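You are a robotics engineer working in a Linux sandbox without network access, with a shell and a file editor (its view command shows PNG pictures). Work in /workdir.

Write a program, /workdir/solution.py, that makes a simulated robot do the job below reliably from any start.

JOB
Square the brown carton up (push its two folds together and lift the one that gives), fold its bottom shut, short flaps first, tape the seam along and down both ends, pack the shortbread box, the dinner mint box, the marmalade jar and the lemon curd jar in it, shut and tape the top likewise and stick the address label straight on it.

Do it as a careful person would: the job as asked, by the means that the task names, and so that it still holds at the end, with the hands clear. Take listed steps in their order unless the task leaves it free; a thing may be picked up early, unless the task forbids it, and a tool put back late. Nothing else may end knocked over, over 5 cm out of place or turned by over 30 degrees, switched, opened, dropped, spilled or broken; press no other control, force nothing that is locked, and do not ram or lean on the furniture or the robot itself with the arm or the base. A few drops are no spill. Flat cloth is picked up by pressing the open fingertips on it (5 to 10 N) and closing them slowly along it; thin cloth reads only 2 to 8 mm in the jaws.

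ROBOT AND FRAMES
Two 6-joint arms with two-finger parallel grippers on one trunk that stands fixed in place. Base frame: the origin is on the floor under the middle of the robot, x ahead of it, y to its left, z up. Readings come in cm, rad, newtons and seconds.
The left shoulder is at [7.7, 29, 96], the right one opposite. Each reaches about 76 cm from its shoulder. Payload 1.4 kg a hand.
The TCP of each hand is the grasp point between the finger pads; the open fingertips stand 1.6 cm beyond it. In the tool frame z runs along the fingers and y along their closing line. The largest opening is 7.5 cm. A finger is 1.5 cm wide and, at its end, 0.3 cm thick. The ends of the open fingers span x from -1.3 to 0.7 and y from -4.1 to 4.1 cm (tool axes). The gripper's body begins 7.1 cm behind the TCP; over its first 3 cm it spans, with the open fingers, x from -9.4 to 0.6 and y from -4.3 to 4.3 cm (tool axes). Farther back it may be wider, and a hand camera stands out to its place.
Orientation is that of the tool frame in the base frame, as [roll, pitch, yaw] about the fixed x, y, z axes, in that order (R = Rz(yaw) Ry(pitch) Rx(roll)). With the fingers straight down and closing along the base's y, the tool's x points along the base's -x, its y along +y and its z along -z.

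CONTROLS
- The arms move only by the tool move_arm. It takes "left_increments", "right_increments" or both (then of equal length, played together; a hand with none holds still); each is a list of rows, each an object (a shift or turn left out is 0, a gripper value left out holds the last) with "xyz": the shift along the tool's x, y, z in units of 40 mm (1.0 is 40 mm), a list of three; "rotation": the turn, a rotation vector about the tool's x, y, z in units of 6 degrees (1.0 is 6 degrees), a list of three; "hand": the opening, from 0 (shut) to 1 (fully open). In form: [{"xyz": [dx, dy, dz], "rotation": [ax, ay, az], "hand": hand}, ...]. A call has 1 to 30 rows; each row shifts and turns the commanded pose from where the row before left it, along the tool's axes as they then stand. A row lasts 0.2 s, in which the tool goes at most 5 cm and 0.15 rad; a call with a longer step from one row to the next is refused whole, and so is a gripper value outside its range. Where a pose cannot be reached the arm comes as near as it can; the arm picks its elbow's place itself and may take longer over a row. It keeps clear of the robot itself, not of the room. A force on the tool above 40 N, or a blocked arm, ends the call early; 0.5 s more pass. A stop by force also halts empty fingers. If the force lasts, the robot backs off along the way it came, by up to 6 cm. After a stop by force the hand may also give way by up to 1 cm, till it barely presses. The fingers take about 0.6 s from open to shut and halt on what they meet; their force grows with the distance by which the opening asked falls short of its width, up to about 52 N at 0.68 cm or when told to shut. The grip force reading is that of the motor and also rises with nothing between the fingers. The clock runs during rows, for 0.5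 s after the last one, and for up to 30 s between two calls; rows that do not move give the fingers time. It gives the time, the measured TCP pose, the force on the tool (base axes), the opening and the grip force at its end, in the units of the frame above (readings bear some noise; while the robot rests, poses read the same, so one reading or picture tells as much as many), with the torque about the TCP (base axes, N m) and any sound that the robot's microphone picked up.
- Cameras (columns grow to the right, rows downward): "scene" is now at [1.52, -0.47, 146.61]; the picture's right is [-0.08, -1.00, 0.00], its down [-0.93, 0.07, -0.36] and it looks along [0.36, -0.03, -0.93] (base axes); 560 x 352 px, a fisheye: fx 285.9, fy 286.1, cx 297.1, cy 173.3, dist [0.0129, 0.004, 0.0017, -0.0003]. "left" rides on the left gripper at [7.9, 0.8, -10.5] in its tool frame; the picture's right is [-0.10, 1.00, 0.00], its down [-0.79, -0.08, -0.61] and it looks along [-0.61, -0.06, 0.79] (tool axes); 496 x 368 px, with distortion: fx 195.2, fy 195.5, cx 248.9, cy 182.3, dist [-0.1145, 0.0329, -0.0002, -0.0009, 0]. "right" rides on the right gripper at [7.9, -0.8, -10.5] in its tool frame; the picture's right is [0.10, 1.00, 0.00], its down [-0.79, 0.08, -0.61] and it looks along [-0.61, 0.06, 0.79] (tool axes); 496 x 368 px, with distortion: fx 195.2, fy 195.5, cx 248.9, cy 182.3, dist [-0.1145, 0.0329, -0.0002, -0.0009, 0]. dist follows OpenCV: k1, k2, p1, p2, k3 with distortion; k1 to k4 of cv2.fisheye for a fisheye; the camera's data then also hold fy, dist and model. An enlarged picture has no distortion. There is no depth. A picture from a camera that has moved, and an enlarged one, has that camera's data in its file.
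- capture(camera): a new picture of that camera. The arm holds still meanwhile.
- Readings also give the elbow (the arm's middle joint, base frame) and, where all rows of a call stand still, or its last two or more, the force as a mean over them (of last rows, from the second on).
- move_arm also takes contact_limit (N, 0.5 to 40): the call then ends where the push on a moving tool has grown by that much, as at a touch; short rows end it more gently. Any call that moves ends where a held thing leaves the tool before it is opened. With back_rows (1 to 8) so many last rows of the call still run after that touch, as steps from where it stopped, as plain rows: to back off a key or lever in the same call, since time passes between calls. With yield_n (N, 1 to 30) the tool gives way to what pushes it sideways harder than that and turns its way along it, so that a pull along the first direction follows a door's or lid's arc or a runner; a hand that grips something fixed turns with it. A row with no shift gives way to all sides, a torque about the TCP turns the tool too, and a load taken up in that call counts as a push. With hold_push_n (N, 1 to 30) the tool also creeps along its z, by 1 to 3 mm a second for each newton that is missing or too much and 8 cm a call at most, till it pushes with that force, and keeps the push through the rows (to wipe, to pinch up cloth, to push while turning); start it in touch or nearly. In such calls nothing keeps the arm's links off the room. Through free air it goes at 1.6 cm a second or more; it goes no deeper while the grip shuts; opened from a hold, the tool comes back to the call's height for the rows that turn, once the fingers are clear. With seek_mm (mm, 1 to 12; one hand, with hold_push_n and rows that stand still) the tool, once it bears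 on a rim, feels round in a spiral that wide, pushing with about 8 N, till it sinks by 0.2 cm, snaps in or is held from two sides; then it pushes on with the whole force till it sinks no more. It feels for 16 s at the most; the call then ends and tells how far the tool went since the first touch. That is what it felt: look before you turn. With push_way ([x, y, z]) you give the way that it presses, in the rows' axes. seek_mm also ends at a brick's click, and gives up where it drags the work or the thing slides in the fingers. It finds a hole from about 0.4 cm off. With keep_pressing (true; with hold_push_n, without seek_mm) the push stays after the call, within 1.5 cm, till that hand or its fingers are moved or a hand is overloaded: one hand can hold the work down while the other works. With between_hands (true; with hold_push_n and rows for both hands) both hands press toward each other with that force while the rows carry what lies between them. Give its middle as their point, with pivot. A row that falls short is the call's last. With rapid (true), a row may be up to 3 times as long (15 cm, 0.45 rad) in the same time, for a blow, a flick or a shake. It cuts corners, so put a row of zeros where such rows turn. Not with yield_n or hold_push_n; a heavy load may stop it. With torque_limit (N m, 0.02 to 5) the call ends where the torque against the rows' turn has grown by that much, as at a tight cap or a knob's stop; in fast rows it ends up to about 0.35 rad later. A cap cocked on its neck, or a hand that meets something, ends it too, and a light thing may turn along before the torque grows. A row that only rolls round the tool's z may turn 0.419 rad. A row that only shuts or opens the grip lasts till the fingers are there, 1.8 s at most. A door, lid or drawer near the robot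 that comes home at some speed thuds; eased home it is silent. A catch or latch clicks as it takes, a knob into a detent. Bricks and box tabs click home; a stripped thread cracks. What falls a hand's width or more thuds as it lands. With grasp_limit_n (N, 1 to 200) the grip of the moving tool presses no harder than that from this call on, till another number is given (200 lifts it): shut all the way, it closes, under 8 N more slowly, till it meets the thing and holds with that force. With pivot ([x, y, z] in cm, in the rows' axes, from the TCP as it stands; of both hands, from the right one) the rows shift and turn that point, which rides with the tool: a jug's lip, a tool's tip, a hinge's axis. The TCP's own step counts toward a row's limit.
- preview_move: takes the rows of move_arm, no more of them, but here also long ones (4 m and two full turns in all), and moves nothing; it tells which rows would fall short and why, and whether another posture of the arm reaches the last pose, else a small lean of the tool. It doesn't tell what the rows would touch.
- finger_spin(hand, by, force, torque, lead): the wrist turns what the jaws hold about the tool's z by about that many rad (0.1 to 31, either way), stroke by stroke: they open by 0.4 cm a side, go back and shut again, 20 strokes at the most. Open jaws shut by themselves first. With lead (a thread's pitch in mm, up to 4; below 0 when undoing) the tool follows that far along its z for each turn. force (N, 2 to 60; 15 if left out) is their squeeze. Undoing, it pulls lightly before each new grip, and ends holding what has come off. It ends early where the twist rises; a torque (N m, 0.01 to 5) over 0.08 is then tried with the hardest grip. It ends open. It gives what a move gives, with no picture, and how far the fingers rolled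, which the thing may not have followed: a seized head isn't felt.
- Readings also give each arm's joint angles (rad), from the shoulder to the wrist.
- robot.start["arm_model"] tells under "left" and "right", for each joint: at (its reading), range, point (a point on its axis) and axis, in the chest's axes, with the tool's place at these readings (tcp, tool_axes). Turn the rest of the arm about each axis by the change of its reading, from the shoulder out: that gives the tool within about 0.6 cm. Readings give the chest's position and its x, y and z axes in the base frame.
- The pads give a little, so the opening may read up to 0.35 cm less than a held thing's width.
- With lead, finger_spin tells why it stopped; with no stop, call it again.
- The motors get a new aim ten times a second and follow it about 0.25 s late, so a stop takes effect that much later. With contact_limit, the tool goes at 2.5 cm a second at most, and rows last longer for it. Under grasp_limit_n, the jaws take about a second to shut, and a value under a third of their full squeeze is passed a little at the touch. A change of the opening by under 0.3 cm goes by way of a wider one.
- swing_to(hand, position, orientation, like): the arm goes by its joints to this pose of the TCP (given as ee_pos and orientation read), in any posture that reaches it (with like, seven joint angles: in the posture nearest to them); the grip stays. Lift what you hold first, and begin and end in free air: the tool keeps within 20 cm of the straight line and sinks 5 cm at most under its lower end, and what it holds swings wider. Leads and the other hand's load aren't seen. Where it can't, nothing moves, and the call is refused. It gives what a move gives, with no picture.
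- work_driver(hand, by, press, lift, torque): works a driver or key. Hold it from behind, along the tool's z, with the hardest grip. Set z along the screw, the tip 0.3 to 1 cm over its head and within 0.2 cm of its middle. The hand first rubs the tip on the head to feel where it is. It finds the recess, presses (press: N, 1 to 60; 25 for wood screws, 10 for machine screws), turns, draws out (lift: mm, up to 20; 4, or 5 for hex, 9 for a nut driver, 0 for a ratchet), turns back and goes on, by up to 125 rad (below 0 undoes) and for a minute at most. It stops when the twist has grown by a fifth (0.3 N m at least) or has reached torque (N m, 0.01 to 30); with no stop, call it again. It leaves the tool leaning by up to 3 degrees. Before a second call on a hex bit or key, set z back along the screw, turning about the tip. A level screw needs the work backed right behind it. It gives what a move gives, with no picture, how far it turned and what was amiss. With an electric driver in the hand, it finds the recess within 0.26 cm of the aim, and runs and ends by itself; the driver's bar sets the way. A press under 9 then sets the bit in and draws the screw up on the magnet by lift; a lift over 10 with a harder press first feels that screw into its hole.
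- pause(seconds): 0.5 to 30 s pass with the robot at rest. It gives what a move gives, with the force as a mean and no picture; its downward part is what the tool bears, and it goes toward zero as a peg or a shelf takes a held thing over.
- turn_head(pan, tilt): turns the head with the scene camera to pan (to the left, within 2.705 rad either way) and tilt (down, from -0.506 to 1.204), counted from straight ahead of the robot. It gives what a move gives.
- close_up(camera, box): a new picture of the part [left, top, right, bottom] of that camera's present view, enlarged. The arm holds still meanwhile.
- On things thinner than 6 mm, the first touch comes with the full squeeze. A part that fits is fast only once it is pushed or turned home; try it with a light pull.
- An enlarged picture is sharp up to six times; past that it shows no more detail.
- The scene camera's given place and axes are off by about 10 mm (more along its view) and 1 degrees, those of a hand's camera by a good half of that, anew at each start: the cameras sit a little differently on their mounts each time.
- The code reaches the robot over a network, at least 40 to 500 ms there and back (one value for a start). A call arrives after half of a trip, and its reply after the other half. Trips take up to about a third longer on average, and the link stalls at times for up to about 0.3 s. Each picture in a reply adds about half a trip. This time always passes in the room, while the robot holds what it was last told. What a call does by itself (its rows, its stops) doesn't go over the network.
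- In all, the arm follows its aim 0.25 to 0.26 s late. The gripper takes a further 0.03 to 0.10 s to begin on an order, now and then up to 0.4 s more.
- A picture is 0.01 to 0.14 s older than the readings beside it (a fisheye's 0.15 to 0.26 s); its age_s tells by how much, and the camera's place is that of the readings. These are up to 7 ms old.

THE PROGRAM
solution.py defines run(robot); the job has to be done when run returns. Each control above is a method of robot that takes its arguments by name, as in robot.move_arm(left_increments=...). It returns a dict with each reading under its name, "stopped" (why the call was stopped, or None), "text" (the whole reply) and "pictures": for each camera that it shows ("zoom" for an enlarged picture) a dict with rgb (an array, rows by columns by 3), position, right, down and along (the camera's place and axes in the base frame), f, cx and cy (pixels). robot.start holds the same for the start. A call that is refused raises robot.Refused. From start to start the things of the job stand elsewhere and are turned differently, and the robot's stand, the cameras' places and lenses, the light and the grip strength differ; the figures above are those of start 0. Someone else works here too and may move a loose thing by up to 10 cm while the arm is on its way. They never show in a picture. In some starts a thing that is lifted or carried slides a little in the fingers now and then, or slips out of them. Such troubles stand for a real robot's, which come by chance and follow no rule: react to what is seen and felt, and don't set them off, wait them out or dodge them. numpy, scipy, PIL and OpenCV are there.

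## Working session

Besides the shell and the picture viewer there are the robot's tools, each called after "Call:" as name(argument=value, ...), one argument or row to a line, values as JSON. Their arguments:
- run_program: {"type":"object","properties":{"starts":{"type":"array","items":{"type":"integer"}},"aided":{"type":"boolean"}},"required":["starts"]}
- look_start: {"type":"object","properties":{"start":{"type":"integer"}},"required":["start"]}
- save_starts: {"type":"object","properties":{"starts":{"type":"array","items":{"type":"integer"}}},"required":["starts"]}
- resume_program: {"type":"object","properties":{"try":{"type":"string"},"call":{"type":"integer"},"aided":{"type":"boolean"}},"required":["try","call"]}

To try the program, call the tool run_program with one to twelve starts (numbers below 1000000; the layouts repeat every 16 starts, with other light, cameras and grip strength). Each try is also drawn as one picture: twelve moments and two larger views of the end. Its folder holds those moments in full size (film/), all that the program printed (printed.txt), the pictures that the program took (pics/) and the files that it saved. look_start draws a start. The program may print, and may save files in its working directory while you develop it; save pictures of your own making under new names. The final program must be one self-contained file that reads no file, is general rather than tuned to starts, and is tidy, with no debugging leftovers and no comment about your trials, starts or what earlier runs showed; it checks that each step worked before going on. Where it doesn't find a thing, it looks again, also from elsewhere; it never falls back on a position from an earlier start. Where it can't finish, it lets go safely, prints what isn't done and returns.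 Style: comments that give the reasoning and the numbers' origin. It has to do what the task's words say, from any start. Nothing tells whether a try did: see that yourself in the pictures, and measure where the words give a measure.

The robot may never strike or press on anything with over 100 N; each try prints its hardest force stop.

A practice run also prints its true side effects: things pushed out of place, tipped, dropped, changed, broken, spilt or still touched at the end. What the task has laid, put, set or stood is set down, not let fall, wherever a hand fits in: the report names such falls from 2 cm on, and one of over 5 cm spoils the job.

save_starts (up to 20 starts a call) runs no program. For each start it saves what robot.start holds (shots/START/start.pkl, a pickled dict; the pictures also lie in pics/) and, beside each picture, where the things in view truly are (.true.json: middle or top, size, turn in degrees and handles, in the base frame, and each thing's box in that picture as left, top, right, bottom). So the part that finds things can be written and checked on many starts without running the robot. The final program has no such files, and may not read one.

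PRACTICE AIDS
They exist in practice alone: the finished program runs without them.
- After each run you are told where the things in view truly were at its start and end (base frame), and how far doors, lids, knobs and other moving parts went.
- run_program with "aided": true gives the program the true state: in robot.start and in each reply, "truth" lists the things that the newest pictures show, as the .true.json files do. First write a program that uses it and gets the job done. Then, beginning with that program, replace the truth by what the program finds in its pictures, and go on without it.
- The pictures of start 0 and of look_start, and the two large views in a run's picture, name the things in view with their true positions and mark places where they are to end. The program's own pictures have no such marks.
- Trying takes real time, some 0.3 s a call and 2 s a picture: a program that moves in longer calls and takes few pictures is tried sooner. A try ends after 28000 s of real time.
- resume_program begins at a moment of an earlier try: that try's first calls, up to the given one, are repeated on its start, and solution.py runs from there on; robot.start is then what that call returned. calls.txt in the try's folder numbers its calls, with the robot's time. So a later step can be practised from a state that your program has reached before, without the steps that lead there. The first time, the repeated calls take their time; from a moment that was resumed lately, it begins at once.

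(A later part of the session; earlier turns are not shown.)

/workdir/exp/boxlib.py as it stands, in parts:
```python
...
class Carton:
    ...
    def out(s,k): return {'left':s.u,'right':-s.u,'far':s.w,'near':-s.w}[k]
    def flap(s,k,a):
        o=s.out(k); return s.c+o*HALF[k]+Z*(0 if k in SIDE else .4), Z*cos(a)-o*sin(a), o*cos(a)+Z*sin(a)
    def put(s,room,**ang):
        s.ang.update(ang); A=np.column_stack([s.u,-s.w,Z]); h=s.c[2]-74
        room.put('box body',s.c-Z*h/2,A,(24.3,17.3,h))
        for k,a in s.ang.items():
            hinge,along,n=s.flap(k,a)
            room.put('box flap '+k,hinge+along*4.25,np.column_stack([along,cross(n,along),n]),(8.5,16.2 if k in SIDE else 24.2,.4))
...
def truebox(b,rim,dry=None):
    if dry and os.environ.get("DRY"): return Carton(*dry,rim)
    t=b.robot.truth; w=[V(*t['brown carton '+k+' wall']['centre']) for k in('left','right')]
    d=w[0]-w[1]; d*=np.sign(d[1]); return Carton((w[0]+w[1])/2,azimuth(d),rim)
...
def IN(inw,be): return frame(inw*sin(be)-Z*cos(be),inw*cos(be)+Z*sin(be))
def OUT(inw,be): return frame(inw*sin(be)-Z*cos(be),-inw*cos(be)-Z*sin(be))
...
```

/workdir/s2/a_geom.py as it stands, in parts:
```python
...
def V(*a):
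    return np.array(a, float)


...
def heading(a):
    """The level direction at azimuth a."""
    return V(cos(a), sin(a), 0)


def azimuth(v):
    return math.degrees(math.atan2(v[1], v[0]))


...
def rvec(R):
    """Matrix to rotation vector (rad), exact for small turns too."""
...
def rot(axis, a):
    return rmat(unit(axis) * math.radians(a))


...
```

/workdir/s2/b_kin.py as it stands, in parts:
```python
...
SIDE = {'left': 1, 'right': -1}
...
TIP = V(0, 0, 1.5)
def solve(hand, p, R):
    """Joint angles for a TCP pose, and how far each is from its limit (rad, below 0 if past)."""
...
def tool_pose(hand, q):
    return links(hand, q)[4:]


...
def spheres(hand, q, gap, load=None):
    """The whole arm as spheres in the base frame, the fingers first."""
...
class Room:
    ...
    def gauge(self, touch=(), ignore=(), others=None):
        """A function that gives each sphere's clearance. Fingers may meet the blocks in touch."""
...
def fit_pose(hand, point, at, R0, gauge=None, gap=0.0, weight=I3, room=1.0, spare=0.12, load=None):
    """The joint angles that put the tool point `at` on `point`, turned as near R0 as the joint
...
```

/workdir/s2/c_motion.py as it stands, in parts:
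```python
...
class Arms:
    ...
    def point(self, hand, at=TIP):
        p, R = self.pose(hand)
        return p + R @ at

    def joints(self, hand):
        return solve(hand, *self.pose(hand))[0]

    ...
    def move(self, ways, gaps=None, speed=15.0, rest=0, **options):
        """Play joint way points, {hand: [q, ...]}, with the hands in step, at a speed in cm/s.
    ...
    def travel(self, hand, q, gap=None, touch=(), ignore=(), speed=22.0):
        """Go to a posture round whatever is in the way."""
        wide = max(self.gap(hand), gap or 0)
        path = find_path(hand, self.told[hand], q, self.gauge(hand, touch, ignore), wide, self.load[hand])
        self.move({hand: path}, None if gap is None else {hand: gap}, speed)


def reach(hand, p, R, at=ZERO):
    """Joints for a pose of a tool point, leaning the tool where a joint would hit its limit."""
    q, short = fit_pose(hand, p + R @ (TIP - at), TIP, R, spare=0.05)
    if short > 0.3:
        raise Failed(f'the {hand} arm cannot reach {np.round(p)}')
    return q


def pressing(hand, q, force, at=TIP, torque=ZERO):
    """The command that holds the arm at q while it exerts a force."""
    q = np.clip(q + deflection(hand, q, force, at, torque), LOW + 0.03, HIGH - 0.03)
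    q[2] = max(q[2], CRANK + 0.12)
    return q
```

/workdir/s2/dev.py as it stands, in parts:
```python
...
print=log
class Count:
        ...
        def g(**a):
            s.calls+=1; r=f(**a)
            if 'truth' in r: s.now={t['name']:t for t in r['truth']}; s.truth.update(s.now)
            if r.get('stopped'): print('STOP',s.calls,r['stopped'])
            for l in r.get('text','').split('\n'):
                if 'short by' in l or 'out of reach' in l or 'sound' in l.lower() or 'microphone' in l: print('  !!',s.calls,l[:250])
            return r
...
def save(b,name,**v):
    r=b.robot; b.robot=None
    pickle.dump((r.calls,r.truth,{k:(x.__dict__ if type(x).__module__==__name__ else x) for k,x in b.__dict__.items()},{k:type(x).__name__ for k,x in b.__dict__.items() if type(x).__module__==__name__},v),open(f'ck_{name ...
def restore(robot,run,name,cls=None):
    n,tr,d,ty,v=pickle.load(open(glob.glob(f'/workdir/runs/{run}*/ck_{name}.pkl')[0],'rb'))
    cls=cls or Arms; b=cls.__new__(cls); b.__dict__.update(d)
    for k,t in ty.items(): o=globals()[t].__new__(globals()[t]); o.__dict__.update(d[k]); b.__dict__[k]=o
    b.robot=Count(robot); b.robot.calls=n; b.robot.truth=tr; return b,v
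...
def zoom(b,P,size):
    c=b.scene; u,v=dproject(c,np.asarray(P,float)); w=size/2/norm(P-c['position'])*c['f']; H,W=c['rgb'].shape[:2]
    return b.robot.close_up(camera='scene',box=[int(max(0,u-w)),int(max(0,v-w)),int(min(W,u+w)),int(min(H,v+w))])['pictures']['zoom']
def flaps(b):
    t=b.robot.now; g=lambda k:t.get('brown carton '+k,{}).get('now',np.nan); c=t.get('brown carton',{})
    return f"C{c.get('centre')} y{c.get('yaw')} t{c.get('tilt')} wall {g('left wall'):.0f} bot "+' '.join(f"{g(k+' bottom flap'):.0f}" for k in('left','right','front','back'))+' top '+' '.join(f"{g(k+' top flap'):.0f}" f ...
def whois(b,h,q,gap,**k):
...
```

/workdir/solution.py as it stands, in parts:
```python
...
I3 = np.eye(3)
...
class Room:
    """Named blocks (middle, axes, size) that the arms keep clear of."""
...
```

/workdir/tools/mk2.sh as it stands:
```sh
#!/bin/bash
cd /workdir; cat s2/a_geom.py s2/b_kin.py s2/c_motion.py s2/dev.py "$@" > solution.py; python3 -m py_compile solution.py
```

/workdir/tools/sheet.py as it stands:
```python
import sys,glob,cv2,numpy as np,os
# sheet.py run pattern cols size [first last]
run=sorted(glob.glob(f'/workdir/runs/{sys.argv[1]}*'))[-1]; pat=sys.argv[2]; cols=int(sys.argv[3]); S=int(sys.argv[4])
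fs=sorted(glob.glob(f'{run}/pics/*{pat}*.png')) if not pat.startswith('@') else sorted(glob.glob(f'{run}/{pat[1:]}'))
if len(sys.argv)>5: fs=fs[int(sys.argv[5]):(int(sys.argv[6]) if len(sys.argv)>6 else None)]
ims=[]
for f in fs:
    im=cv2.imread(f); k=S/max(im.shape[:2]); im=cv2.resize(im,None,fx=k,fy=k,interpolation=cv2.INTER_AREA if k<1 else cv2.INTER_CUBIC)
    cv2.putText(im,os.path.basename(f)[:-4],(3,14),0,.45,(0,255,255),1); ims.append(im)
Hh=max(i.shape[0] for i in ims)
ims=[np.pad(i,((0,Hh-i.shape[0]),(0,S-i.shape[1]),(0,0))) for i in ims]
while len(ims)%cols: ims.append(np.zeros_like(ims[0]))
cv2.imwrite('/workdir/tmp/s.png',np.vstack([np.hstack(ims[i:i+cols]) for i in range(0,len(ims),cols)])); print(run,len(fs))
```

```bash
cd /workdir; cat >> exp/boxlib.py <<'E'

def clamp_plan(b,h,keys,half=12.2,prefer=0):
    s=SIDE[h]; g=b.room.gauge(ignore=['box']); best=None
    for kind,betas in((OUT,(55,62,70,78)),(IN,(45,37,55,65,75))):
        for ph in range(-80,61,5):
            sc=[];qs=[]
            for P,psi,turn in keys:
                u=heading(psi); o=[]
                for i,be in enumerate(betas):
                    R=rot(u,ph+turn)@kind(-s*u,be); q,sl=solve(h,P+s*u*half-R@TIP,R); v=min(sl.min(),.25)
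                    if v>0: v=min(v,g(spheres(h,q,7.5)).min()/10)
                    o.append((v-.005*i,be,q))
                v,be,q=max(o,key=lambda x:x[0]); sc.append(v); qs.append(q)
                if v<0: break
            v=min(sc)-abs(ph-prefer)*.001
            if best is None or v>best[0]: best=(v,kind.__name__,ph,qs)
    print('clamp',h,best[:3]); return best[3]
def offset(h,q,d):
    p,R=tool_pose(h,q); return reach(h,p+d,R)
HEEL=V(-9.4,0,-5.7)
def getc(v):
    c=Carton.__new__(Carton); c.__dict__.update(v['c']); return c
E
cat > exp/e20.py <<'E'
def run(robot):
    b,v=restore(robot,'023','short'); c=truebox(b,92.6,((41,-14),82))
    w={h:[offset(h,b.joints(h),Z*4),offset(h,b.joints(h),Z*7+c.out(h)*4)] for h in SIDE}; b.move(w); print(flaps(b))
    c=truebox(b,92.6,((41,-14),82)); c.put(b.room,left=65,right=55); psi=azimuth(c.u); P=c.c-Z*3.5
    keys=[(P,psi,0),((P+V(41,-14,P[2]))/2,(psi+115)/2,0),(V(41,-14,P[2]),115,0)]
    Q={h:clamp_plan(b,h,keys) for h in SIDE}
    for h in SIDE: b.travel(h,offset(h,Q[h][0],c.out(h)*3),7.5)
    b.move({h:[Q[h][0]] for h in SIDE},speed=8)
    for k,(P,psi,_) in enumerate(keys):
        b.move({h:[pressing(h,Q[h][k],-SIDE[h]*heading(psi)*8)] for h in SIDE},speed=10); print(psi,flaps(b))
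    b.move({h:[offset(h,Q[h][2],SIDE[h]*heading(115)*3)] for h in SIDE},speed=8); zoom(b,c.c,45); print(flaps(b))
    c=truebox(b,92.6,((41,-14),115)); c.put(b.room,left=65,right=55); print(c.c,azimuth(c.u))
    # bar
    R=IN(c.u,40); MID=(HEEL+V(-.7,0,1.6))/2; h='right'
    def bar(z,F=0,go=False,du=0):
        q,sh=fit_pose(h,c.c-c.w*3+Z*(z+.3)+c.u*du,MID,R,b.gauge(h,ignore=['box flap left','box flap right','box body']),weight=np.array([8*c.w,c.u,2*Z]),room=.7)
        q2=pressing(h,q,-F*Z,MID)
        b.travel(h,q2,0) if go else b.move({h:[q2]},speed=8)
        print('bar',z,F,round(sh,2),flaps(b),b.point(h,HEEL)-c.c,b.point(h)-c.c,rvec(tool_pose(h,q)[1]@R.T)*57)
    bar(7,go=True,du=-.5); bar(3,4,du=-.5); bar(1,8); bar(0,8); zoom(b,c.c,45)
    save(b,'bar',c=c.__dict__)
    c.put(b.room,left=90,right=90)
    def fold(h,k,a,F=0,off=.4,r=6,go=False,du=0,be=None):
        c.put(b.room,**{k:a}); hinge,along,n=c.flap(k,a); p=hinge+along*r+n*off+c.u*du
        R=IN(-c.out(k),be or np.interp(a,[0,90],[55,35])) if k=='far' else OUT(-c.out(k),55)
        q,sh=fit_pose(h,p,TIP,R,b.gauge(h,touch=['box flap '+k,'box body']),room=1.2)
        q2=pressing(h,q,-F*n)
        b.travel(h,q2,0) if go else b.move({h:[q2]},speed=8)
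        print(k,a,F,round(sh,2),flaps(b),b.point(h)-p,rvec(tool_pose(h,q)[1]@R.T)*57,whois(b,h,q,0,touch=['box flap '+k,'box body']))
    fold('left','far',0,off=3,go=True,du=3); fold('left','far',0,du=3)
    for a,F in((15,3),(30,4),(50,5),(70,6)): fold('left','far',a,F,du=3,r=5.5)
    zoom(b,c.c,45)
    b.move({'right':[offset('right',b.joints('right'),Z*6-c.u*3)]}); print(flaps(b))
    fold('left','far',90,8,du=3,r=5); 
    fold('right','near',0,off=3,go=True); fold('right','near',0)
    for a,F in((15,3),(30,4),(50,5),(70,6),(90,7)): fold('right','near',a,F,r=5,du=-3*a/90)
    zoom(b,c.c,45)
    save(b,'long',c=c.__dict__)
E
tools/mk2.sh exp/boxlib.py exp/e20.py; python3 tools/dry2.py 0; sed 's/C\[.*top [^ ]* [^ ]* [^ ]* [^ ]*//' tmp/log.txt | cut -c1-200
```

```text
dry ok 63 s 28 calls

clamp left (0.25, 'OUT', 0)
clamp right (0.225, 'IN', -20)
82.0 
98.5 
115 

[ 41.  -14.   92.6] 115.0
bar 7 0 0.0  [ 0.37 -6.43  8.58] [-4.71  4.24  9.27] [ 1.5  -3.28 -0.76]
bar 3 4 0.0  [ 0.79 -6.57  3.67] [-4.46  4.04  4.02] [-0.  0. -0.]
bar 1 8 0.0  [ 0.69 -6.41  0.79] [-4.61  4.18  0.78] [ 0. -0. -0.]
bar 0 8 0.0  [ 0.7  -6.38 -0.2 ] [-4.6   4.21 -0.21] [ 0. -0. -0.]
== ckpt bar call 69 t 24.8
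far 0 0 0.0  [-0.18 -1.68  2.05] [-18.09 -14.74  40.16] [(4.9, 'box flap far', '47'), (6.7, 'box flap left', '1')]
far 0 0 0.0  [-0.23 -1.58  2.03] [-15.93 -11.95  37.82] [(2.9, 'box flap far', '47'), (5.6, 'box flap left', '3')]
far 15 3 0.0  [-1.46 -2.13  1.74] [-15.94 -13.09  34.3 ] [(3.7, 'box flap far', '47'), (4.8, 'box flap left', '3')]
far 30 4 0.0  [-1.71 -2.09  0.97] [-15.88 -13.38  31.1 ] [(4.4, 'box flap left', '5'), (4.6, 'box flap far', '47')]
far 50 5 0.0  [-1.3  -2.   -0.56] [-10.    15.17  40.68] [(1.8, 'box flap left', '10'), (2.6, 'box flap far', '35')]
far 70 6 0.0  [-1.08 -1.23 -1.31] [-14.36 -17.25  20.77] [(2.1, 'box flap left', '1'), (2.2, 'arm', '(np.int64(56), np.int64(56))')]

far 90 8 0.68  [-0.93 -0.18 -2.17] [  9.97 -32.34  31.89] [(0.5, 'box flap left', '1'), (1.2, 'arm', '(np.int64(56), np.int64(27))')]
near 0 0 0.0  [0.58 0.36 0.8 ] [-0.  0. -0.] [(4.6, 'arm', '(np.int64(8), np.int64(56))'), (7.6, 'box flap left', '0')]
near 0 0 0.0  [0.56 0.39 0.97] [-0.  0. -0.] [(2.1, 'arm', '(np.int64(8), np.int64(56))'), (6.7, 'box flap left', '0')]
near 15 3 0.0  [1.25 0.74 1.85] [ 0.19 -0.19  0.06] [(1.2, 'arm', '(np.int64(10), np.int64(56))'), (5.4, 'box flap right', '16')]
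near 30 4 0.0  [0.68 0.59 0.92] [ -3.22 -12.71   5.2 ] [(1.2, 'arm', '(np.int64(10), np.int64(56))'), (4.8, 'box flap right', '16')]
near 50 5 0.0  [ 0.24  0.28 -0.21] [ 8.96 -1.37  2.72] [(1.2, 'arm', '(np.int64(10), np.int64(56))'), (3.6, 'box flap right', '16')]
near 70 6 0.0  [-0.84  0.06 -1.74] [8.09 0.51 2.43] [(1.2, 'arm', '(np.int64(12), np.int64(56))'), (2.0, 'box flap right', '16')]
near 90 7 0.56  [-2.39 -0.55 -3.7 ] [ 41.23   6.73 -55.65] [(0.6, 'box flap right', '16'), (1.2, 'arm', '(np.int64(43), np.int64(56))')]
== ckpt long call 87 t 62.8
```

```bash
cd /workdir; sed -i "s/fold('left','far',90,8,du=3,r=5); /fold('left','far',90,8,du=4,r=4.5,be=45)/; s/r=5,du=-3\*a\/90/r=5,du=-2-3*a\/90/; s/fold('right','near',0,off=3,go=True); fold('right','near',0)/fold('right','near',0,off=3,go=True,du=-2); fold('right','near',0,du=-2)/" exp/e20.py; tools/mk2.sh exp/boxlib.py exp/e20.py; python3 tools/dry2.py 0
```

```text
dry ok 61 s 28 calls
```

Call:
resume_program(
  try="023_start0",
  call=55,
  aided=true,
)

```text
start 0: the program ran to its end; ended at 116 s after 31 calls; force stops 0; side effects: gift carton back bottom is still touched; gift carton front bottom is still touched; picture: runs/024_start0/film.png
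truly, at the start (base frame, cm): shortbread box middle [65.5, 14.0, 75.8], turned 95.0 degrees; brown carton inside top [43.0, 0.0, 82.8], turned -90.0 degrees; dinner mint box middle [66.2, -5.2, 75.5], turned 116.0 degrees; marmalade jar middle [49.9, 34.3, 77.0], turned 111.0 degrees; lemon curd jar middle [41.6, 35.6, 77.0], turned -94.0 degrees; address label middle [68.5, -23.5, 81.5], turned -90.0 degrees; brown carton left bottom flap middle [38.5, 3.5, 74.9], turned to 0.0 degrees (shut 90.0, open 0.0); brown carton front bottom flap middle [38.1, 0.0, 74.2], turned to 0.0 degrees (shut 90.0, open 0.0); brown carton left wall middle [47.5, 3.5, 74.9], turned to 2.0 degrees (shut 90.0, open 0.0); red tape gun middle [51.4, -41.6, 76.9], turned 10.0 degrees; brown carton right bottom flap middle [38.5, -20.5, 74.5], turned to -0.0 degrees (shut 90.0, open 0.0); brown carton left top flap middle [56.5, 3.5, 74.9], turned to 0.0 degrees (shut 90.0, open 0.0); brown carton back bottom flap middle [38.1, -17.0, 75.2], turned to 0.0 degrees (shut 90.0, open 0.0); brown carton back wall middle [47.5, -17.0, 75.2], turned to 178.0 degrees (shut 90.0, open 0.0); microwave timer dial middle [58.0, 46.6, 100.7], turned to 0.0 degrees (shut 0.0, open 300.0); microwave power dial middle [58.0, 46.6, 110.4], turned to 180.0 degrees (shut 0.0, open 180.0)
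truly, at the end (base frame, cm): brown carton middle [35.1, -24.0, 87.6], turned -36.0 degrees; shortbread box middle [65.5, 14.0, 75.8], turned 95.0 degrees; brown carton inside top [40.2, -17.0, 92.1], turned -36.0 degrees; dinner mint box middle [66.2, -5.2, 75.5], turned 116.0 degrees; marmalade jar middle [49.9, 34.3, 77.0], turned 111.0 degrees; lemon curd jar middle [41.6, 35.6, 77.0], turned -94.0 degrees; address label middle [68.5, -23.5, 81.5], turned -90.0 degrees; brown carton front bottom flap middle [35.3, -23.7, 97.0], turned to 5.0 degrees (shut 90.0, open 0.0); brown carton back wall middle [45.4, -10.1, 87.6], turned to 90.6 degrees (shut 90.0, open 0.0); brown carton back bottom flap middle [45.3, -10.2, 97.0], turned to 2.2 degrees (shut 90.0, open 0.0); brown carton right bottom flap middle [47.2, -22.1, 94.7], turned to 56.7 degrees (shut 90.0, open 0.0); brown carton left bottom flap middle [33.6, -12.3, 93.9], turned to 68.8 degrees (shut 90.0, open 0.0); brown carton back top flap middle [45.3, -10.2, 78.3], turned to 3.2 degrees (shut 90.0, open 0.0); brown carton left wall middle [30.4, -9.9, 87.6], turned to 89.4 degrees (shut 90.0, open 0.0); brown carton right wall middle [50.1, -24.2, 87.6], turned to 89.4 degrees (shut 90.0, open 0.0); brown carton front top flap middle [34.9, -24.2, 78.3], turned to -3.1 degrees (shut 90.0, open 0.0)
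truly, parts that move: brown carton left bottom flap turns from 90 (shut) to 0 (open) degrees: 0 at the start, 0 to 129.6 on the way, 68.8 at the end; brown carton front bottom flap turns from 90 (shut) to 0 (open) degrees: 0 at the start, -0.2 to 5 on the way, 5 at the end; brown carton left wall turns from 90 (shut) to 0 (open) degrees: 2 at the start, 2 to 135 on the way, 89.4 at the end; brown carton right bottom flap turns from 90 (shut) to 0 (open) degrees: -0 at the start, -0 to 110.5 on the way, 56.7 at the end; brown carton left top flap turns from 90 (shut) to 0 (open) degrees: 0 at the start, 0 to 0 on the way, 0 at the end; brown carton back bottom flap turns from 90 (shut) to 0 (open) degrees: 0 at the start, -1.4 to 4.2 on the way, 2.2 at the end; brown carton back wall turns from 90 (shut) to 0 (open) degrees: 178 at the start, 45 to 178 on the way, 90.6 at the end; microwave timer dial turns from 0 (shut) to 300 (open) degrees: 0 at the start, 0 to 0 on the way, 0 at the end
```

```bash
cd /workdir; cut -c1-150 runs/024*/log.txt; python3 tools/sheet.py 024 zoom 4 400 -4
```

```text
C[32.3, -12.0, 87.6] y-98.0 t90 wall 89 bot 69 57 -0 -1 top 0 -1 -0 nan
clamp left (0.25, 'OUT', 0)
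clamp right (0.225, 'IN', -20)
82.23483398157465 C[32.4, -11.8, 87.6] y-98.0 t90 wall 88 bot 69 57 -0 -1 top 0 -1 -0 nan
98.61741699078732 C[32.9, -14.6, 87.6] y-85.0 t90 wall 90 bot 69 57 -0 -1 top 0 -1 nan 1
115 C[33.5, -17.7, 87.6] y-70.0 t90 wall 93 bot 69 57 -0 -1 top 0 -1 nan 1
C[33.1, -17.5, 87.6] y-70.0 t90 wall 92 bot 69 57 nan -1 top 0 -1 nan nan
[ 41.2  -14.25  92.6 ] 109.70135926245094
bar 7 0 0.0 C[33.1, -17.5, 87.6] y-70.0 t90 wall 92 bot 69 57 -0 -1 top 0 nan 1 nan [-0.65 -6.91  7.12] [-4.61  4.24  7.59] [ 0. -0. -0.]
bar 3 4 0.0 C[33.1, -17.5, 87.6] y-70.0 t90 wall 92 bot 69 65 -0 -1 top 0 nan 1 nan [-0.68 -7.07  3.07] [-4.72  4.05  3.3 ] [-0.  0. -0.]
bar 1 8 0.0 C[33.1, -17.5, 87.6] y-70.0 t90 wall 92 bot 88 89 -0 -1 top 0 nan 1 nan [-0.83 -7.03  0.33] [-4.88  4.09  0.47] [ 0. -0.  0.]
bar 0 8 0.0 C[33.1, -17.5, 87.6] y-70.0 t90 wall 92 bot 94 97 -0 -1 top 0 nan 1 nan [-0.79 -6.98 -0.51] [-4.83  4.14 -0.37] [ 0. -0.  0.]
== ckpt bar call 69 t 83.8
far 0 0 0.0 C[33.1, -17.5, 87.6] y-70.0 t90 wall 92 bot 95 97 -0 -1 top 0 nan 1 nan [0.21 0.28 0.18] [-21.44 -15.19  45.84] [(3.9, 'box flap far', '47
far 0 0 0.0 C[33.1, -17.5, 87.6] y-70.0 t90 wall 92 bot 95 97 -0 -0 top 0 nan 1 nan [ 0.08  0.16 -0.36] [-18.43 -18.68  41.68] [(1.7, 'box flap far', 
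far 15 3 0.0 C[32.3, -17.8, 87.6] y-67.0 t90 wall 90 bot 96 99 -0 4 top 0 nan 2 nan [ 0.05  0.2  -0.01] [-19.22 -14.42  39.35] [(2.7, 'box flap far', 
far 30 4 0.0 C[31.3, -18.6, 87.6] y-62.0 t90 wall 88 bot 96 99 -0 4 top 0 nan 3 nan [-0.07  0.33 -1.08] [-4.27 11.35 51.52] [(2.9, 'box flap left', '1
far 50 5 0.0 C[30.7, -19.4, 87.6] y-59.0 t90 wall 88 bot 96 99 -0 3 top 0 nan nan -1 [ 0.4   0.59 -1.18] [-11.21  14.95  46.14] [(1.3, 'box flap left'
far 70 6 0.0 C[30.1, -20.1, 87.6] y-57.0 t90 wall 88 bot 96 99 -0 2 top 0 nan nan -2 [ 0.45  0.85 -1.59] [-18.25 -16.6   25.69] [(2.1, 'box flap left'
C[30.0, -20.2, 87.6] y-57.0 t90 wall 88 bot 69 57 -0 1 top 0 nan nan -2
far 90 8 0.66 C[28.9, -21.3, 87.6] y-53.0 t90 wall 88 bot 69 57 -0 1 top 0 nan nan -1 [-1.16  2.08 -3.49] [ 21.44 -40.78  47.82] [(0.5, 'box flap left
near 0 0 0.0 C[29.4, -21.8, 87.6] y-52.0 t90 wall 88 bot 69 57 -0 0 top 0 nan nan -1 [0.76 0.61 1.39] [-0.  0. -0.] [(6.4, 'arm', '(np.int64(3), np.in
near 0 0 0.0 C[29.3, -21.8, 87.6] y-52.0 t90 wall 88 bot 69 57 -0 0 top 0 nan nan -1 [0.1  0.22 0.22] [-0. -0. -0.] [(4.0, 'arm', '(np.int64(3), np.in
near 15 3 0.0 C[29.3, -21.8, 87.6] y-52.0 t90 wall 88 bot 69 57 -0 0 top 0 nan nan -1 [0.54 0.36 0.75] [ 0. -0.  0.] [(3.1, 'arm', '(np.int64(5), np.i
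near 30 4 0.0 C[29.3, -21.8, 87.6] y-52.0 t90 wall 88 bot 69 57 -0 0 top 0 nan nan -1 [0.39 0.25 0.22] [ 0. -0.  0.] [(2.3, 'arm', '(np.int64(8), np.i
near 50 5 0.0 C[29.6, -22.0, 87.6] y-52.0 t90 wall 88 bot 69 57 2 0 top 0 nan nan -0 [0.21 0.1  0.25] [ 0. -0.  0.] [(1.8, 'arm', '(np.int64(8), np.in
near 70 6 0.0 C[30.4, -22.4, 87.6] y-50.0 t90 wall 89 bot 69 57 5 2 top 0 nan nan 3 [0.4  0.44 1.68] [-0.  0. -0.] [(1.7, 'arm', '(np.int64(10), np.in
near 90 7 0.69 C[35.1, -24.0, 87.6] y-36.0 t90 wall 89 bot 69 57 5 2 top nan nan -3 3 [-1.46 -1.12 -0.26] [-10.5   45.52   7.96] [(0.5, 'box flap righ
== ckpt long call 86 t 116.2
/workdir/runs/024_start0 4
```

View /workdir/tmp/s.png

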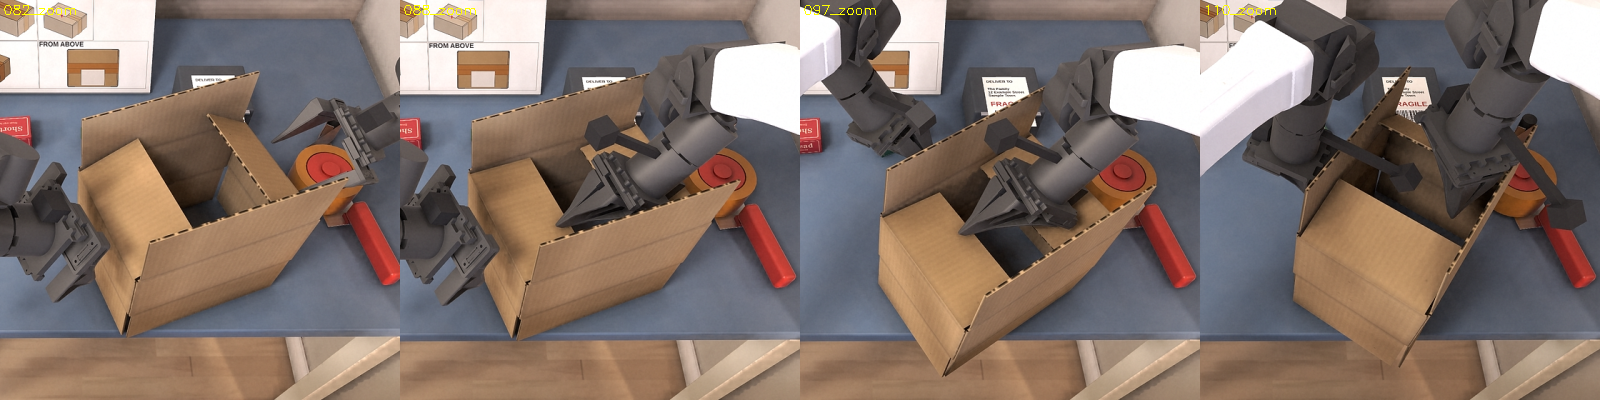

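```bash
cd /workdir; cat >> exp/boxlib.py <<'E'
MID=(HEEL+V(-.7,0,1.6))/2
def bar(b,c,z,F=0,go=False,du=0,dw=3):
    h='right'; R=IN(c.u,40)
    q,sh=fit_pose(h,c.c+c.w*dw+Z*(z+.3)+c.u*du,MID,R,b.gauge(h,ignore=['box flap left','box flap right','box body']),weight=np.array([8*c.w,c.u,2*Z]),room=.7)
    q2=pressing(h,q,-F*Z,MID)
    b.travel(h,q2,0) if go else b.move({h:[q2]},speed=8)
    print('bar',z,F,round(sh,2),flaps(b),b.point(h,HEEL)-c.c,b.point(h)-c.c,rvec(tool_pose(h,q)[1]@R.T)*57)
def edgefold(b,c,h,k,a,Fr=0,Ft=0,up=0,go=False,du=0,b0=0):
    c.put(b.room,**{k:a}); hinge,along,n=c.flap(k,a); p=hinge+along*(8.5+up)+c.u*du; E=V(-3.2,0,-1)
    R=OUT(-c.out(k),b0+a*.7)
    q,sh=fit_pose(h,p,E,R,b.gauge(h,touch=['box flap '+k,'box body']),room=1.2,weight=np.array([4*c.u,c.w,2*Z]))
    q2=pressing(h,q,-Fr*along-Ft*n,E)
    b.travel(h,q2,0) if go else b.move({h:[q2]},speed=8)
    print(k,a,Fr,Ft,round(sh,2),flaps(b),b.point(h,E)-p,rvec(tool_pose(h,q)[1]@R.T)*57,whois(b,h,q,0,touch=['box flap '+k,'box body']))
def fold(b,c,h,k,a,F=0,off=.4,r=6,go=False,du=0,be=None,Fr=0):
    c.put(b.room,**{k:a}); hinge,along,n=c.flap(k,a); p=hinge+along*r+n*off+c.u*du
    R=IN(-c.out(k),be or np.interp(a,[0,90],[55,35])) if k=='far' else OUT(-c.out(k),be or 45)
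    q,sh=fit_pose(h,p,TIP,R,b.gauge(h,touch=['box flap '+k,'box body']),room=1.2)
    q2=pressing(h,q,-F*n-Fr*along)
    b.travel(h,q2,0) if go else b.move({h:[q2]},speed=8)
    print(k,a,F,round(sh,2),flaps(b),b.point(h)-p,rvec(tool_pose(h,q)[1]@R.T)*57,whois(b,h,q,0,touch=['box flap '+k,'box body']))
E
cat > exp/e21.py <<'E'
def run(robot):
    b,v=restore(robot,'024','bar'); c=getc(v)
    bar(b,c,5,dw=-3); bar(b,c,5,du=.7); bar(b,c,1,8,du=.7); bar(b,c,.5,8,du=.7); c.put(b.room,left=90,right=90)
    L=lambda *a,**k: edgefold(b,c,'left','near',*a,du=3,**k)
    L(0,up=2,go=True); L(0); L(0,7,1); zoom(b,c.c,45)
    for a in (8,16,25,35): L(a,7,4)
    zoom(b,c.c,45)
    for a in (50,): L(a,4,5)
    fold(b,c,'left','near',65,6,r=4.8,du=3)
    b.move({'right':[offset('right',b.joints('right'),Z*6-c.u*3)]}); print(flaps(b))
    fold(b,c,'left','near',90,8,r=4.5,du=3);fold(b,c,'left','near',90,18,r=4.5,du=3)
    zoom(b,c.c,45); save(b,'near',c=c.__dict__)
    fold(b,c,'right','far',0,off=3,go=True,du=-3,r=7); fold(b,c,'right','far',0,du=-3,r=7)
    for a,F in((15,4),(30,4),(50,5),(70,6),(90,7)): fold(b,c,'right','far',a,F,r=7-a/45,du=-3-3*a/90)
    zoom(b,c.c,45)
    save(b,'long',c=c.__dict__)
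E
tools/mk2.sh exp/boxlib.py exp/e21.py; python3 tools/dry2.py 0; sed 's/C\[.*top [^ ]* [^ ]* [^ ]* [^ ]*//; s/np.int64//g' tmp/log.txt | cut -c1-170
```

```text
dry ok 45 s 23 calls
bar 5 0 0.0  [-0.7  -6.38  6.3 ] [-4.64  4.75  7.17] [ 0. -0.  0.]
bar 5 0 0.0  [ 4.73 -3.73  6.51] [0.79 7.4  7.38] [ 0. -0.  0.]
bar 1 8 0.0  [ 4.62 -4.38  0.21] [0.6  6.75 0.34] [ 0.  0. -0.]
bar 0.5 8 0.0  [ 4.61 -4.37 -0.28] [ 0.59  6.77 -0.16] [ 0.  0. -0.]
near 0 0 0 0.0  [ 0.22  0.03 -0.13] [-19.75  -7.34   0.45] [(3.5, 'arm', '((31), (56))'), (6.4, 'box flap near', '43')]
near 0 0 0 0.0  [ 0.21  0.03 -0.13] [-17.03  -6.33   0.37] [(3.4, 'arm', '((33), (56))'), (4.7, 'box flap near', '43')]
near 0 7 1 0.0  [ 0.24  1.39 -3.31] [-17.03  -6.33   0.37] [(3.4, 'arm', '((33), (56))'), (4.7, 'box flap near', '43')]
near 8 7 4 0.0  [ 1.15  1.89 -3.53] [-15.44  -7.64 -28.88] [(1.7, 'arm', '((35), (56))'), (4.2, 'box flap near', '47')]
near 16 7 4 0.0  [ 0.3   1.66 -3.68] [-15.44  -5.78  -0.47] [(2.2, 'arm', '((31), (56))'), (4.7, 'box flap near', '43')]
near 25 7 4 0.0  [-0.55  1.32 -3.86] [-13.9   -5.23  -0.85] [(1.7, 'arm', '((31), (56))'), (4.6, 'box flap left', '0')]
near 35 7 4 0.0  [-1.42  0.92 -4.06] [-12.51  -4.18  -1.44] [(1.2, 'arm', '((60), (64))'), (3.6, 'box flap left', '0')]
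near 50 4 5 0.0  [-1.01  1.08 -3.68] [-15.2   -5.26  -2.62] [(1.2, 'arm', '((60), (64))'), (2.0, 'box flap left', '0')]
near 65 6 0.0  [ 0.5   1.81 -2.6 ] [-27.57   7.7   16.87] [(1.2, 'arm', '((60), (64))'), (2.4, 'box flap left', '0')]

near 90 8 0.79  [-1.21  1.36 -3.68] [-12.34  15.91  -5.02] [(0.4, 'box flap left', '0'), (1.2, 'arm', '((31), (23))')]
near 90 18 0.79  [-3.13  3.32 -7.65] [-12.34  15.91  -5.03] [(0.4, 'box flap left', '0'), (1.2, 'arm', '((31), (23))')]
== ckpt near call 88 t 29.2
far 0 0 0.0  [ 0.21 -0.18  1.53] [ 43.49 -56.36 -42.18] [(1.2, 'arm', '((56), (60))'), (3.0, 'box flap far', '44')]
far 0 0 0.0  [ 0.2  -0.17  1.45] [ 32.57 -35.95 -69.75] [(1.4, 'box flap far', '36'), (3.2, 'arm', '((56), (60))')]
far 15 4 0.01  [-1.55 -0.55  0.79] [ 30.26 -41.73 -57.87] [(1.2, 'arm', '((56), (60))'), (2.6, 'box flap far', '36')]
far 30 4 0.0  [-1.16 -0.62  0.37] [ 41.4  -36.57 -48.71] [(1.2, 'arm', '((56), (60))'), (2.0, 'box flap far', '40')]
far 50 5 0.0  [-1.73 -0.9  -0.01] [ 36.61 -43.79 -12.68] [(1.2, 'arm', '((56), (60))'), (4.1, 'box flap right', '16')]
far 70 6 0.0  [-1.12 -0.66 -0.37] [ 28.36 -39.45   0.28] [(1.2, 'arm', '((56), (60))'), (2.3, 'box flap right', '16')]
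far 90 7 0.68  [ 0.43 -0.27 -0.78] [ 24.45 -33.2   -4.23] [(0.5, 'box flap right', '16'), (1.2, 'arm', '((56), (60))')]
== ckpt long call 96 t 44.6
```

Call:
resume_program(
  try="024_start0",
  call=69,
  aided=true,
)

```text
start 0: the program crashed; ended at 127 s after 25 calls; force stops 0; side effects: gift carton right bottom is still touched; picture: runs/025_start0/film.png
truly, at the start (base frame, cm): shortbread box middle [65.5, 14.0, 75.8], turned 95.0 degrees; brown carton inside top [43.0, 0.0, 82.8], turned -90.0 degrees; dinner mint box middle [66.2, -5.2, 75.5], turned 116.0 degrees; marmalade jar middle [49.9, 34.3, 77.0], turned 111.0 degrees; lemon curd jar middle [41.6, 35.6, 77.0], turned -94.0 degrees; address label middle [68.5, -23.5, 81.5], turned -90.0 degrees; brown carton left bottom flap middle [38.5, 3.5, 74.9], turned to 0.0 degrees (shut 90.0, open 0.0); brown carton front bottom flap middle [38.1, 0.0, 74.2], turned to 0.0 degrees (shut 90.0, open 0.0); brown carton left wall middle [47.5, 3.5, 74.9], turned to 2.0 degrees (shut 90.0, open 0.0); red tape gun middle [51.4, -41.6, 76.9], turned 10.0 degrees; brown carton right bottom flap middle [38.5, -20.5, 74.5], turned to -0.0 degrees (shut 90.0, open 0.0); brown carton left top flap middle [56.5, 3.5, 74.9], turned to 0.0 degrees (shut 90.0, open 0.0); brown carton back bottom flap middle [38.1, -17.0, 75.2], turned to 0.0 degrees (shut 90.0, open 0.0); brown carton back wall middle [47.5, -17.0, 75.2], turned to 178.0 degrees (shut 90.0, open 0.0); microwave timer dial middle [58.0, 46.6, 100.7], turned to 0.0 degrees (shut 0.0, open 300.0); microwave power dial middle [58.0, 46.6, 110.4], turned to 180.0 degrees (shut 0.0, open 180.0)
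truly, at the end (base frame, cm): brown carton middle [41.7, -14.4, 87.6], turned -90.0 degrees; shortbread box middle [65.5, 14.0, 75.8], turned 95.0 degrees; brown carton inside top [50.4, -14.4, 92.1], turned -90.0 degrees; dinner mint box middle [66.2, -5.2, 75.5], turned 116.0 degrees; marmalade jar middle [49.9, 34.3, 77.0], turned 111.0 degrees; lemon curd jar middle [41.6, 35.6, 77.0], turned -94.0 degrees; address label middle [68.5, -23.5, 81.5], turned -90.0 degrees; brown carton front bottom flap middle [42.2, -14.4, 97.0], turned to 6.4 degrees (shut 90.0, open 0.0); brown carton right bottom flap middle [50.5, -22.9, 94.4], turned to 62.0 degrees (shut 90.0, open 0.0); brown carton left bottom flap middle [50.3, -6.5, 93.4], turned to 76.0 degrees (shut 90.0, open 0.0); brown carton front top flap middle [41.7, -14.4, 78.3], turned to 0.3 degrees (shut 90.0, open 0.0); brown carton right wall middle [50.5, -26.7, 87.6], turned to 89.1 degrees (shut 90.0, open 0.0); brown carton back bottom flap middle [59.0, -14.6, 97.0], turned to 0.8 degrees (shut 90.0, open 0.0); brown carton left wall middle [50.3, -2.3, 87.6], turned to 89.1 degrees (shut 90.0, open 0.0); brown carton back wall middle [59.1, -14.6, 87.6], turned to 90.9 degrees (shut 90.0, open 0.0); brown carton left top flap middle [50.3, -2.3, 78.7], turned to 0.0 degrees (shut 90.0, open 0.0)
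truly, parts that move: brown carton left bottom flap turns from 90 (shut) to 0 (open) degrees: 0 at the start, 0 to 129.6 on the way, 76 at the end; brown carton front bottom flap turns from 90 (shut) to 0 (open) degrees: 0 at the start, -0.2 to 23.7 on the way, 6.4 at the end; brown carton left wall turns from 90 (shut) to 0 (open) degrees: 2 at the start, 2 to 92.7 on the way, 89.1 at the end; brown carton right bottom flap turns from 90 (shut) to 0 (open) degrees: -0 at the start, -0 to 100.8 on the way, 62 at the end; brown carton left top flap turns from 90 (shut) to 0 (open) degrees: 0 at the start, 0 to 0 on the way, 0 at the end; brown carton back bottom flap turns from 90 (shut) to 0 (open) degrees: 0 at the start, -1.3 to 0.8 on the way, 0.8 at the end; brown carton back wall turns from 90 (shut) to 0 (open) degrees: 178 at the start, 87.3 to 178 on the way, 90.9 at the end; microwave timer dial turns from 0 (shut) to 300 (open) degrees: 0 at the start, 0 to 0 on the way, 0 at the end
Traceback (most recent call last):
  File "solution.py", line 510, in run
    for a,F in((15,4),(30,4),(50,5),(70,6),(90,7)): fold(b,c,'right','far',a,F,r=7-a/45,du=-3-3*a/90)
                                                    ~~~~^^^^^^^^^^^^^^^^^^^^^^^^^^^^^^^^^^^^^^^^^^^^^
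  File "solution.py", line 495, in fold
    b.travel(h,q2,0) if go else b.move({h:[q2]},speed=8)
                                ~~~~~~^^^^^^^^^^^^^^^^^^
  File "solution.py", line 331, in move
    raise Stopped(self.last['stopped'] or 'a pose is out of reach')
<run_path>.Stopped: a pose is out of reach
```

```bash
cd /workdir; cut -c1-130 runs/025*/log.txt; python3 tools/sheet.py 025 zoom 4 400 -4
```

```text
bar 5 0 0.0 C[33.0, -17.2, 87.6] y-70.0 t90 wall 91 bot 69 57 -0 -1 top 0 -1 1 1 [-0.93 -6.63  4.8 ] [-4.88  4.52  5.27] [ 0. -0. 
bar 5 0 0.0 C[33.0, -17.2, 87.6] y-70.0 t90 wall 91 bot 69 57 -0 -1 top 0 -1 1 1 [ 4.54 -3.98  5.19] [0.54 7.16 5.6 ] [ 0. -0.  0.
bar 1 8 0.0 C[33.1, -17.2, 87.6] y-70.0 t90 wall 91 bot 87 88 -0 -1 top 0 -1 1 1 [ 4.73 -4.13  0.53] [0.74 7.02 0.62] [ 0.  0. -0.
bar 0.5 8 0.0 C[33.3, -17.1, 87.7] y-70.0 t90 wall 91 bot 88 88 -0 -0 top 0 -1 1 2 [ 4.9  -4.03  0.38] [0.89 7.11 0.46] [ 0.  0. -
near 0 0 0 0.0 C[33.3, -17.1, 87.6] y-70.0 t90 wall 91 bot 88 88 -0 -0 top 0 -1 1 2 [-0.05  0.03 -0.05] [-19.75  -7.34   0.45] [(3
near 0 0 0 0.0 C[33.3, -17.1, 87.6] y-70.0 t90 wall 91 bot 88 88 1 -0 top 0 -1 1 2 [-0.06 -0.18  1.77] [-16.58 -10.87 -27.99] [(2.
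near 0 7 1 0.0 C[33.3, -17.1, 87.6] y-70.0 t90 wall 91 bot 88 88 4 -0 top 0 -1 0 2 [-0.04 -0.08  0.86] [-17.13  -9.99 -25.54] [(2.
near 8 7 4 0.0 C[33.5, -17.0, 87.6] y-70.0 t90 wall 91 bot 88 88 15 -0 top 0 -1 -1 4 [ 0.04  0.11 -0.26] [-16.42  -6.13  -0.07] [(
near 16 7 4 0.0 C[33.5, -17.0, 87.6] y-70.0 t90 wall 91 bot 89 88 19 -0 top 0 -1 -1 4 [-0.68  0.08 -0.85] [-15.44  -5.78  -0.47] [
near 25 7 4 0.0 C[33.6, -16.9, 87.6] y-70.0 t90 wall 91 bot 89 88 24 -0 top 0 -1 -1 4 [-1.58  0.19 -1.45] [-13.9   -5.23  -0.85] [
near 35 7 4 0.0 C[34.2, -16.6, 87.6] y-72.0 t90 wall 92 bot 89 88 23 -0 top 0 -1 -2 6 [-2.72  0.09 -1.84] [-13.44  -4.48  -1.56] [
near 50 4 5 0.0 C[36.5, -15.4, 87.6] y-77.0 t90 wall 92 bot 90 89 14 -0 top 0 -1 -4 6 [-2.66  0.21 -1.49] [-15.82  -5.47  -2.75] [
near 65 6 0.0 C[37.0, -13.8, 87.6] y-81.0 t90 wall 90 bot 90 89 14 1 top 0 -1 -2 5 [-0.86  0.66 -2.17] [-29.95   7.77  20.11] [(1.
C[38.3, -13.0, 87.6] y-83.0 t90 wall 89 bot 80 71 9 1 top 0 -1 -1 2
near 90 8 0.76 C[41.3, -14.0, 87.6] y-84.0 t90 wall 89 bot 80 66 8 1 top 0 -1 -2 2 [-0.73  1.57 -1.28] [-15.71  18.98  -2.97] [(0.
near 90 18 0.79 C[42.0, -13.9, 87.6] y-87.0 t90 wall 89 bot 78 61 6 1 top 0 -1 -1 2 [-2.95  3.49 -7.09] [ -1.76  19.34 -31.06] [(0
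== ckpt near call 88 t 112.4
far 0 0 0.0 C[42.0, -13.9, 87.6] y-87.0 t90 wall 89 bot 77 61 6 1 top 0 -1 -1 2 [-0.05 -0.24  0.37] [ 13.17 -30.46 -89.46] [(1.2, 
far 0 0 0.0 C[42.0, -13.9, 87.6] y-87.0 t90 wall 89 bot 77 61 6 1 top 0 -1 -1 2 [-0.03  0.01 -0.29] [ 26.69 -46.13 -62.75] [(1.2, 
far 15 4 0.01 C[42.0, -13.9, 87.6] y-87.0 t90 wall 89 bot 77 61 6 1 top 0 -1 -1 2 [-1.62 -0.4  -0.7 ] [ 25.22 -37.21 -67.2 ] [(1.2
far 30 4 0.0 C[42.0, -13.9, 87.6] y-87.0 t90 wall 89 bot 77 61 6 1 top 0 -1 -1 2 [-1.22 -0.48 -0.8 ] [ 43.8  -34.39 -50.78] [(1.2,
far 50 5 0.01 C[41.8, -14.4, 87.6] y-89.0 t90 wall 89 bot 76 62 6 1 top 0 -1 0 1 [-1.92 -0.51 -1.24] [ -3.96 -42.36 -72.56] [(1.2,
  !! 94 right hand out of reach, approached as far as the arm can: row 2 (row 2: the arm would meet the other arm; short by 0.2 cm
/workdir/runs/025_start0 4
```

View /workdir/tmp/s.png

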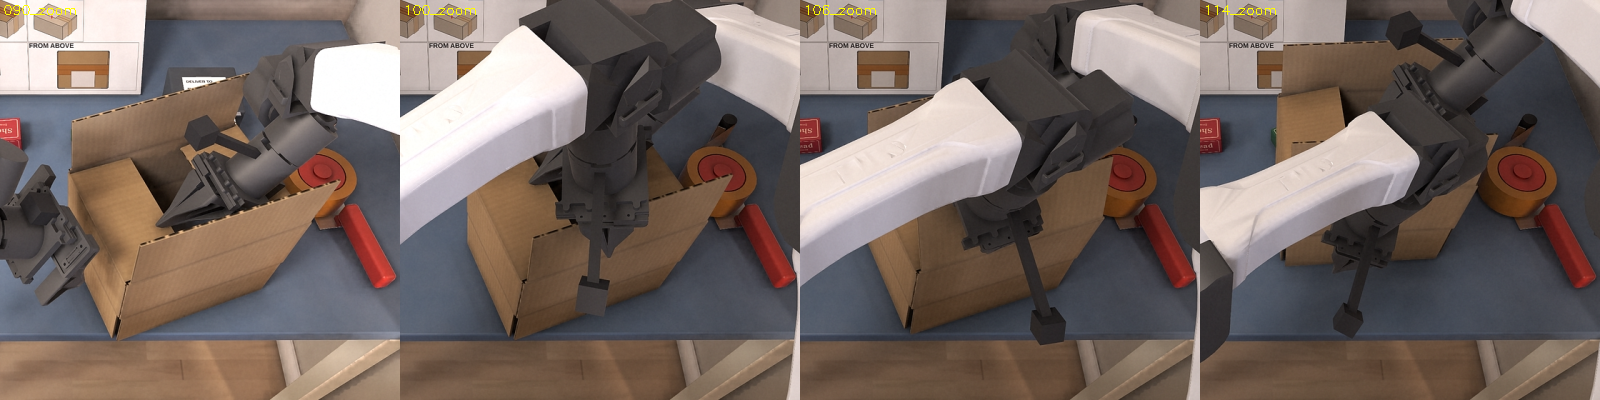

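```bash
cd /workdir; tools/mk2.sh exp/boxlib.py; cat > tmp/feas3.py <<'E'
import sys; sys.path.insert(0,'/workdir')
from solution import *
import builtins; print=builtins.print
from scipy.spatial.transform import Rotation as Ro
for cen,psi,rim in (((41,-14),110,92.6),((35,-14),110,92.6),((41,-14),110,83.4),((35,-14),110,83.4)):
    room=Room(); room.put('table',V(60,-8,69),I3,(100,100,10)); c=Carton(cen,psi,rim); c.put(room,left=90,right=90,near=90)
    hinge,along,n=c.flap('near',90); ql,_=fit_pose('left',hinge+along*4+c.u*4+Z*.6,TIP,rot(c.w,-25)@OUT(c.w,35),room.gauge(touch=['box']))
    oth=spheres('left',ql,0); A=np.column_stack([c.u,c.w,Z]); res=[]
    G={}
    for a in(0,30,60,85): c.put(room,far=a); G[a]=room.gauge(touch=['box flap far','box body','box flap right','box flap near'],others=oth)
    for R in Ro.random(6000,random_state=0).as_matrix():
        if R[2,2]>0.1: continue
        v=9
        for a in G:
            hinge,along,n=c.flap('far',a); p=hinge+along*(7.3-a/35)+n*.5-c.u*(3+a/40); q,sl=solve('right',p-R@TIP,R); v=min(v,sl.min()*10)
            if v<0: break
            s=spheres('right',q,0); v=min(v,G[a](s).min(),((s[4:16,:3]-p)@n-s[4:16,3]).min()+2.0)
        res.append((v,R))
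    res.sort(key=lambda x:-x[0]); print(cen,psi,rim)
    for v,R in res[:4]: print('  ',round(v,2),'z(u,w,up)',A.T@R[:,2],'x',A.T@R[:,0])
E
python3 tmp/feas3.py
```

```text
(41, -14) 110 92.6
   0.26 z(u,w,up) [-0.07  0.23 -0.97] x [ 0.99 -0.09 -0.1 ]
   0.2 z(u,w,up) [ 0.5   0.24 -0.83] x [ 0.87 -0.16  0.47]
   0.18 z(u,w,up) [ 0.45  0.25 -0.86] x [ 0.88 -0.31  0.37]
   0.16 z(u,w,up) [ 0.64  0.21 -0.74] x [ 0.76 -0.04  0.65]
(35, -14) 110 92.6
   0.93 z(u,w,up) [ 0.14  0.16 -0.98] x [ 0.96 -0.27  0.09]
   0.8 z(u,w,up) [ 0.52  0.18 -0.84] x [ 0.8  -0.44  0.4 ]
   0.55 z(u,w,up) [ 0.2   0.1  -0.97] x [0.97 0.08 0.21]
   0.5 z(u,w,up) [-0.21  0.16 -0.96] x [ 0.97 -0.04 -0.22]
(41, -14) 110 83.4
   1.38 z(u,w,up) [ 0.15  0.11 -0.98] x [ 0.84 -0.54  0.07]
   1.37 z(u,w,up) [ 0.38  0.07 -0.92] x [ 0.92 -0.13  0.37]
   1.33 z(u,w,up) [ 0.22  0.09 -0.97] x [ 0.88 -0.44  0.16]
   1.3 z(u,w,up) [ 0.01  0.11 -0.99] x [ 0.93 -0.36 -0.04]
(35, -14) 110 83.4
   1.71 z(u,w,up) [ 0.54  0.06 -0.84] x [ 0.81 -0.31  0.5 ]
   1.67 z(u,w,up) [ 0.02 -0.05 -1.  ] x [ 1.   -0.09  0.03]
   1.52 z(u,w,up) [ 0.38  0.07 -0.92] x [ 0.92 -0.13  0.37]
   1.5 z(u,w,up) [ 0.22  0.09 -0.97] x [ 0.88 -0.44  0.16]
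```

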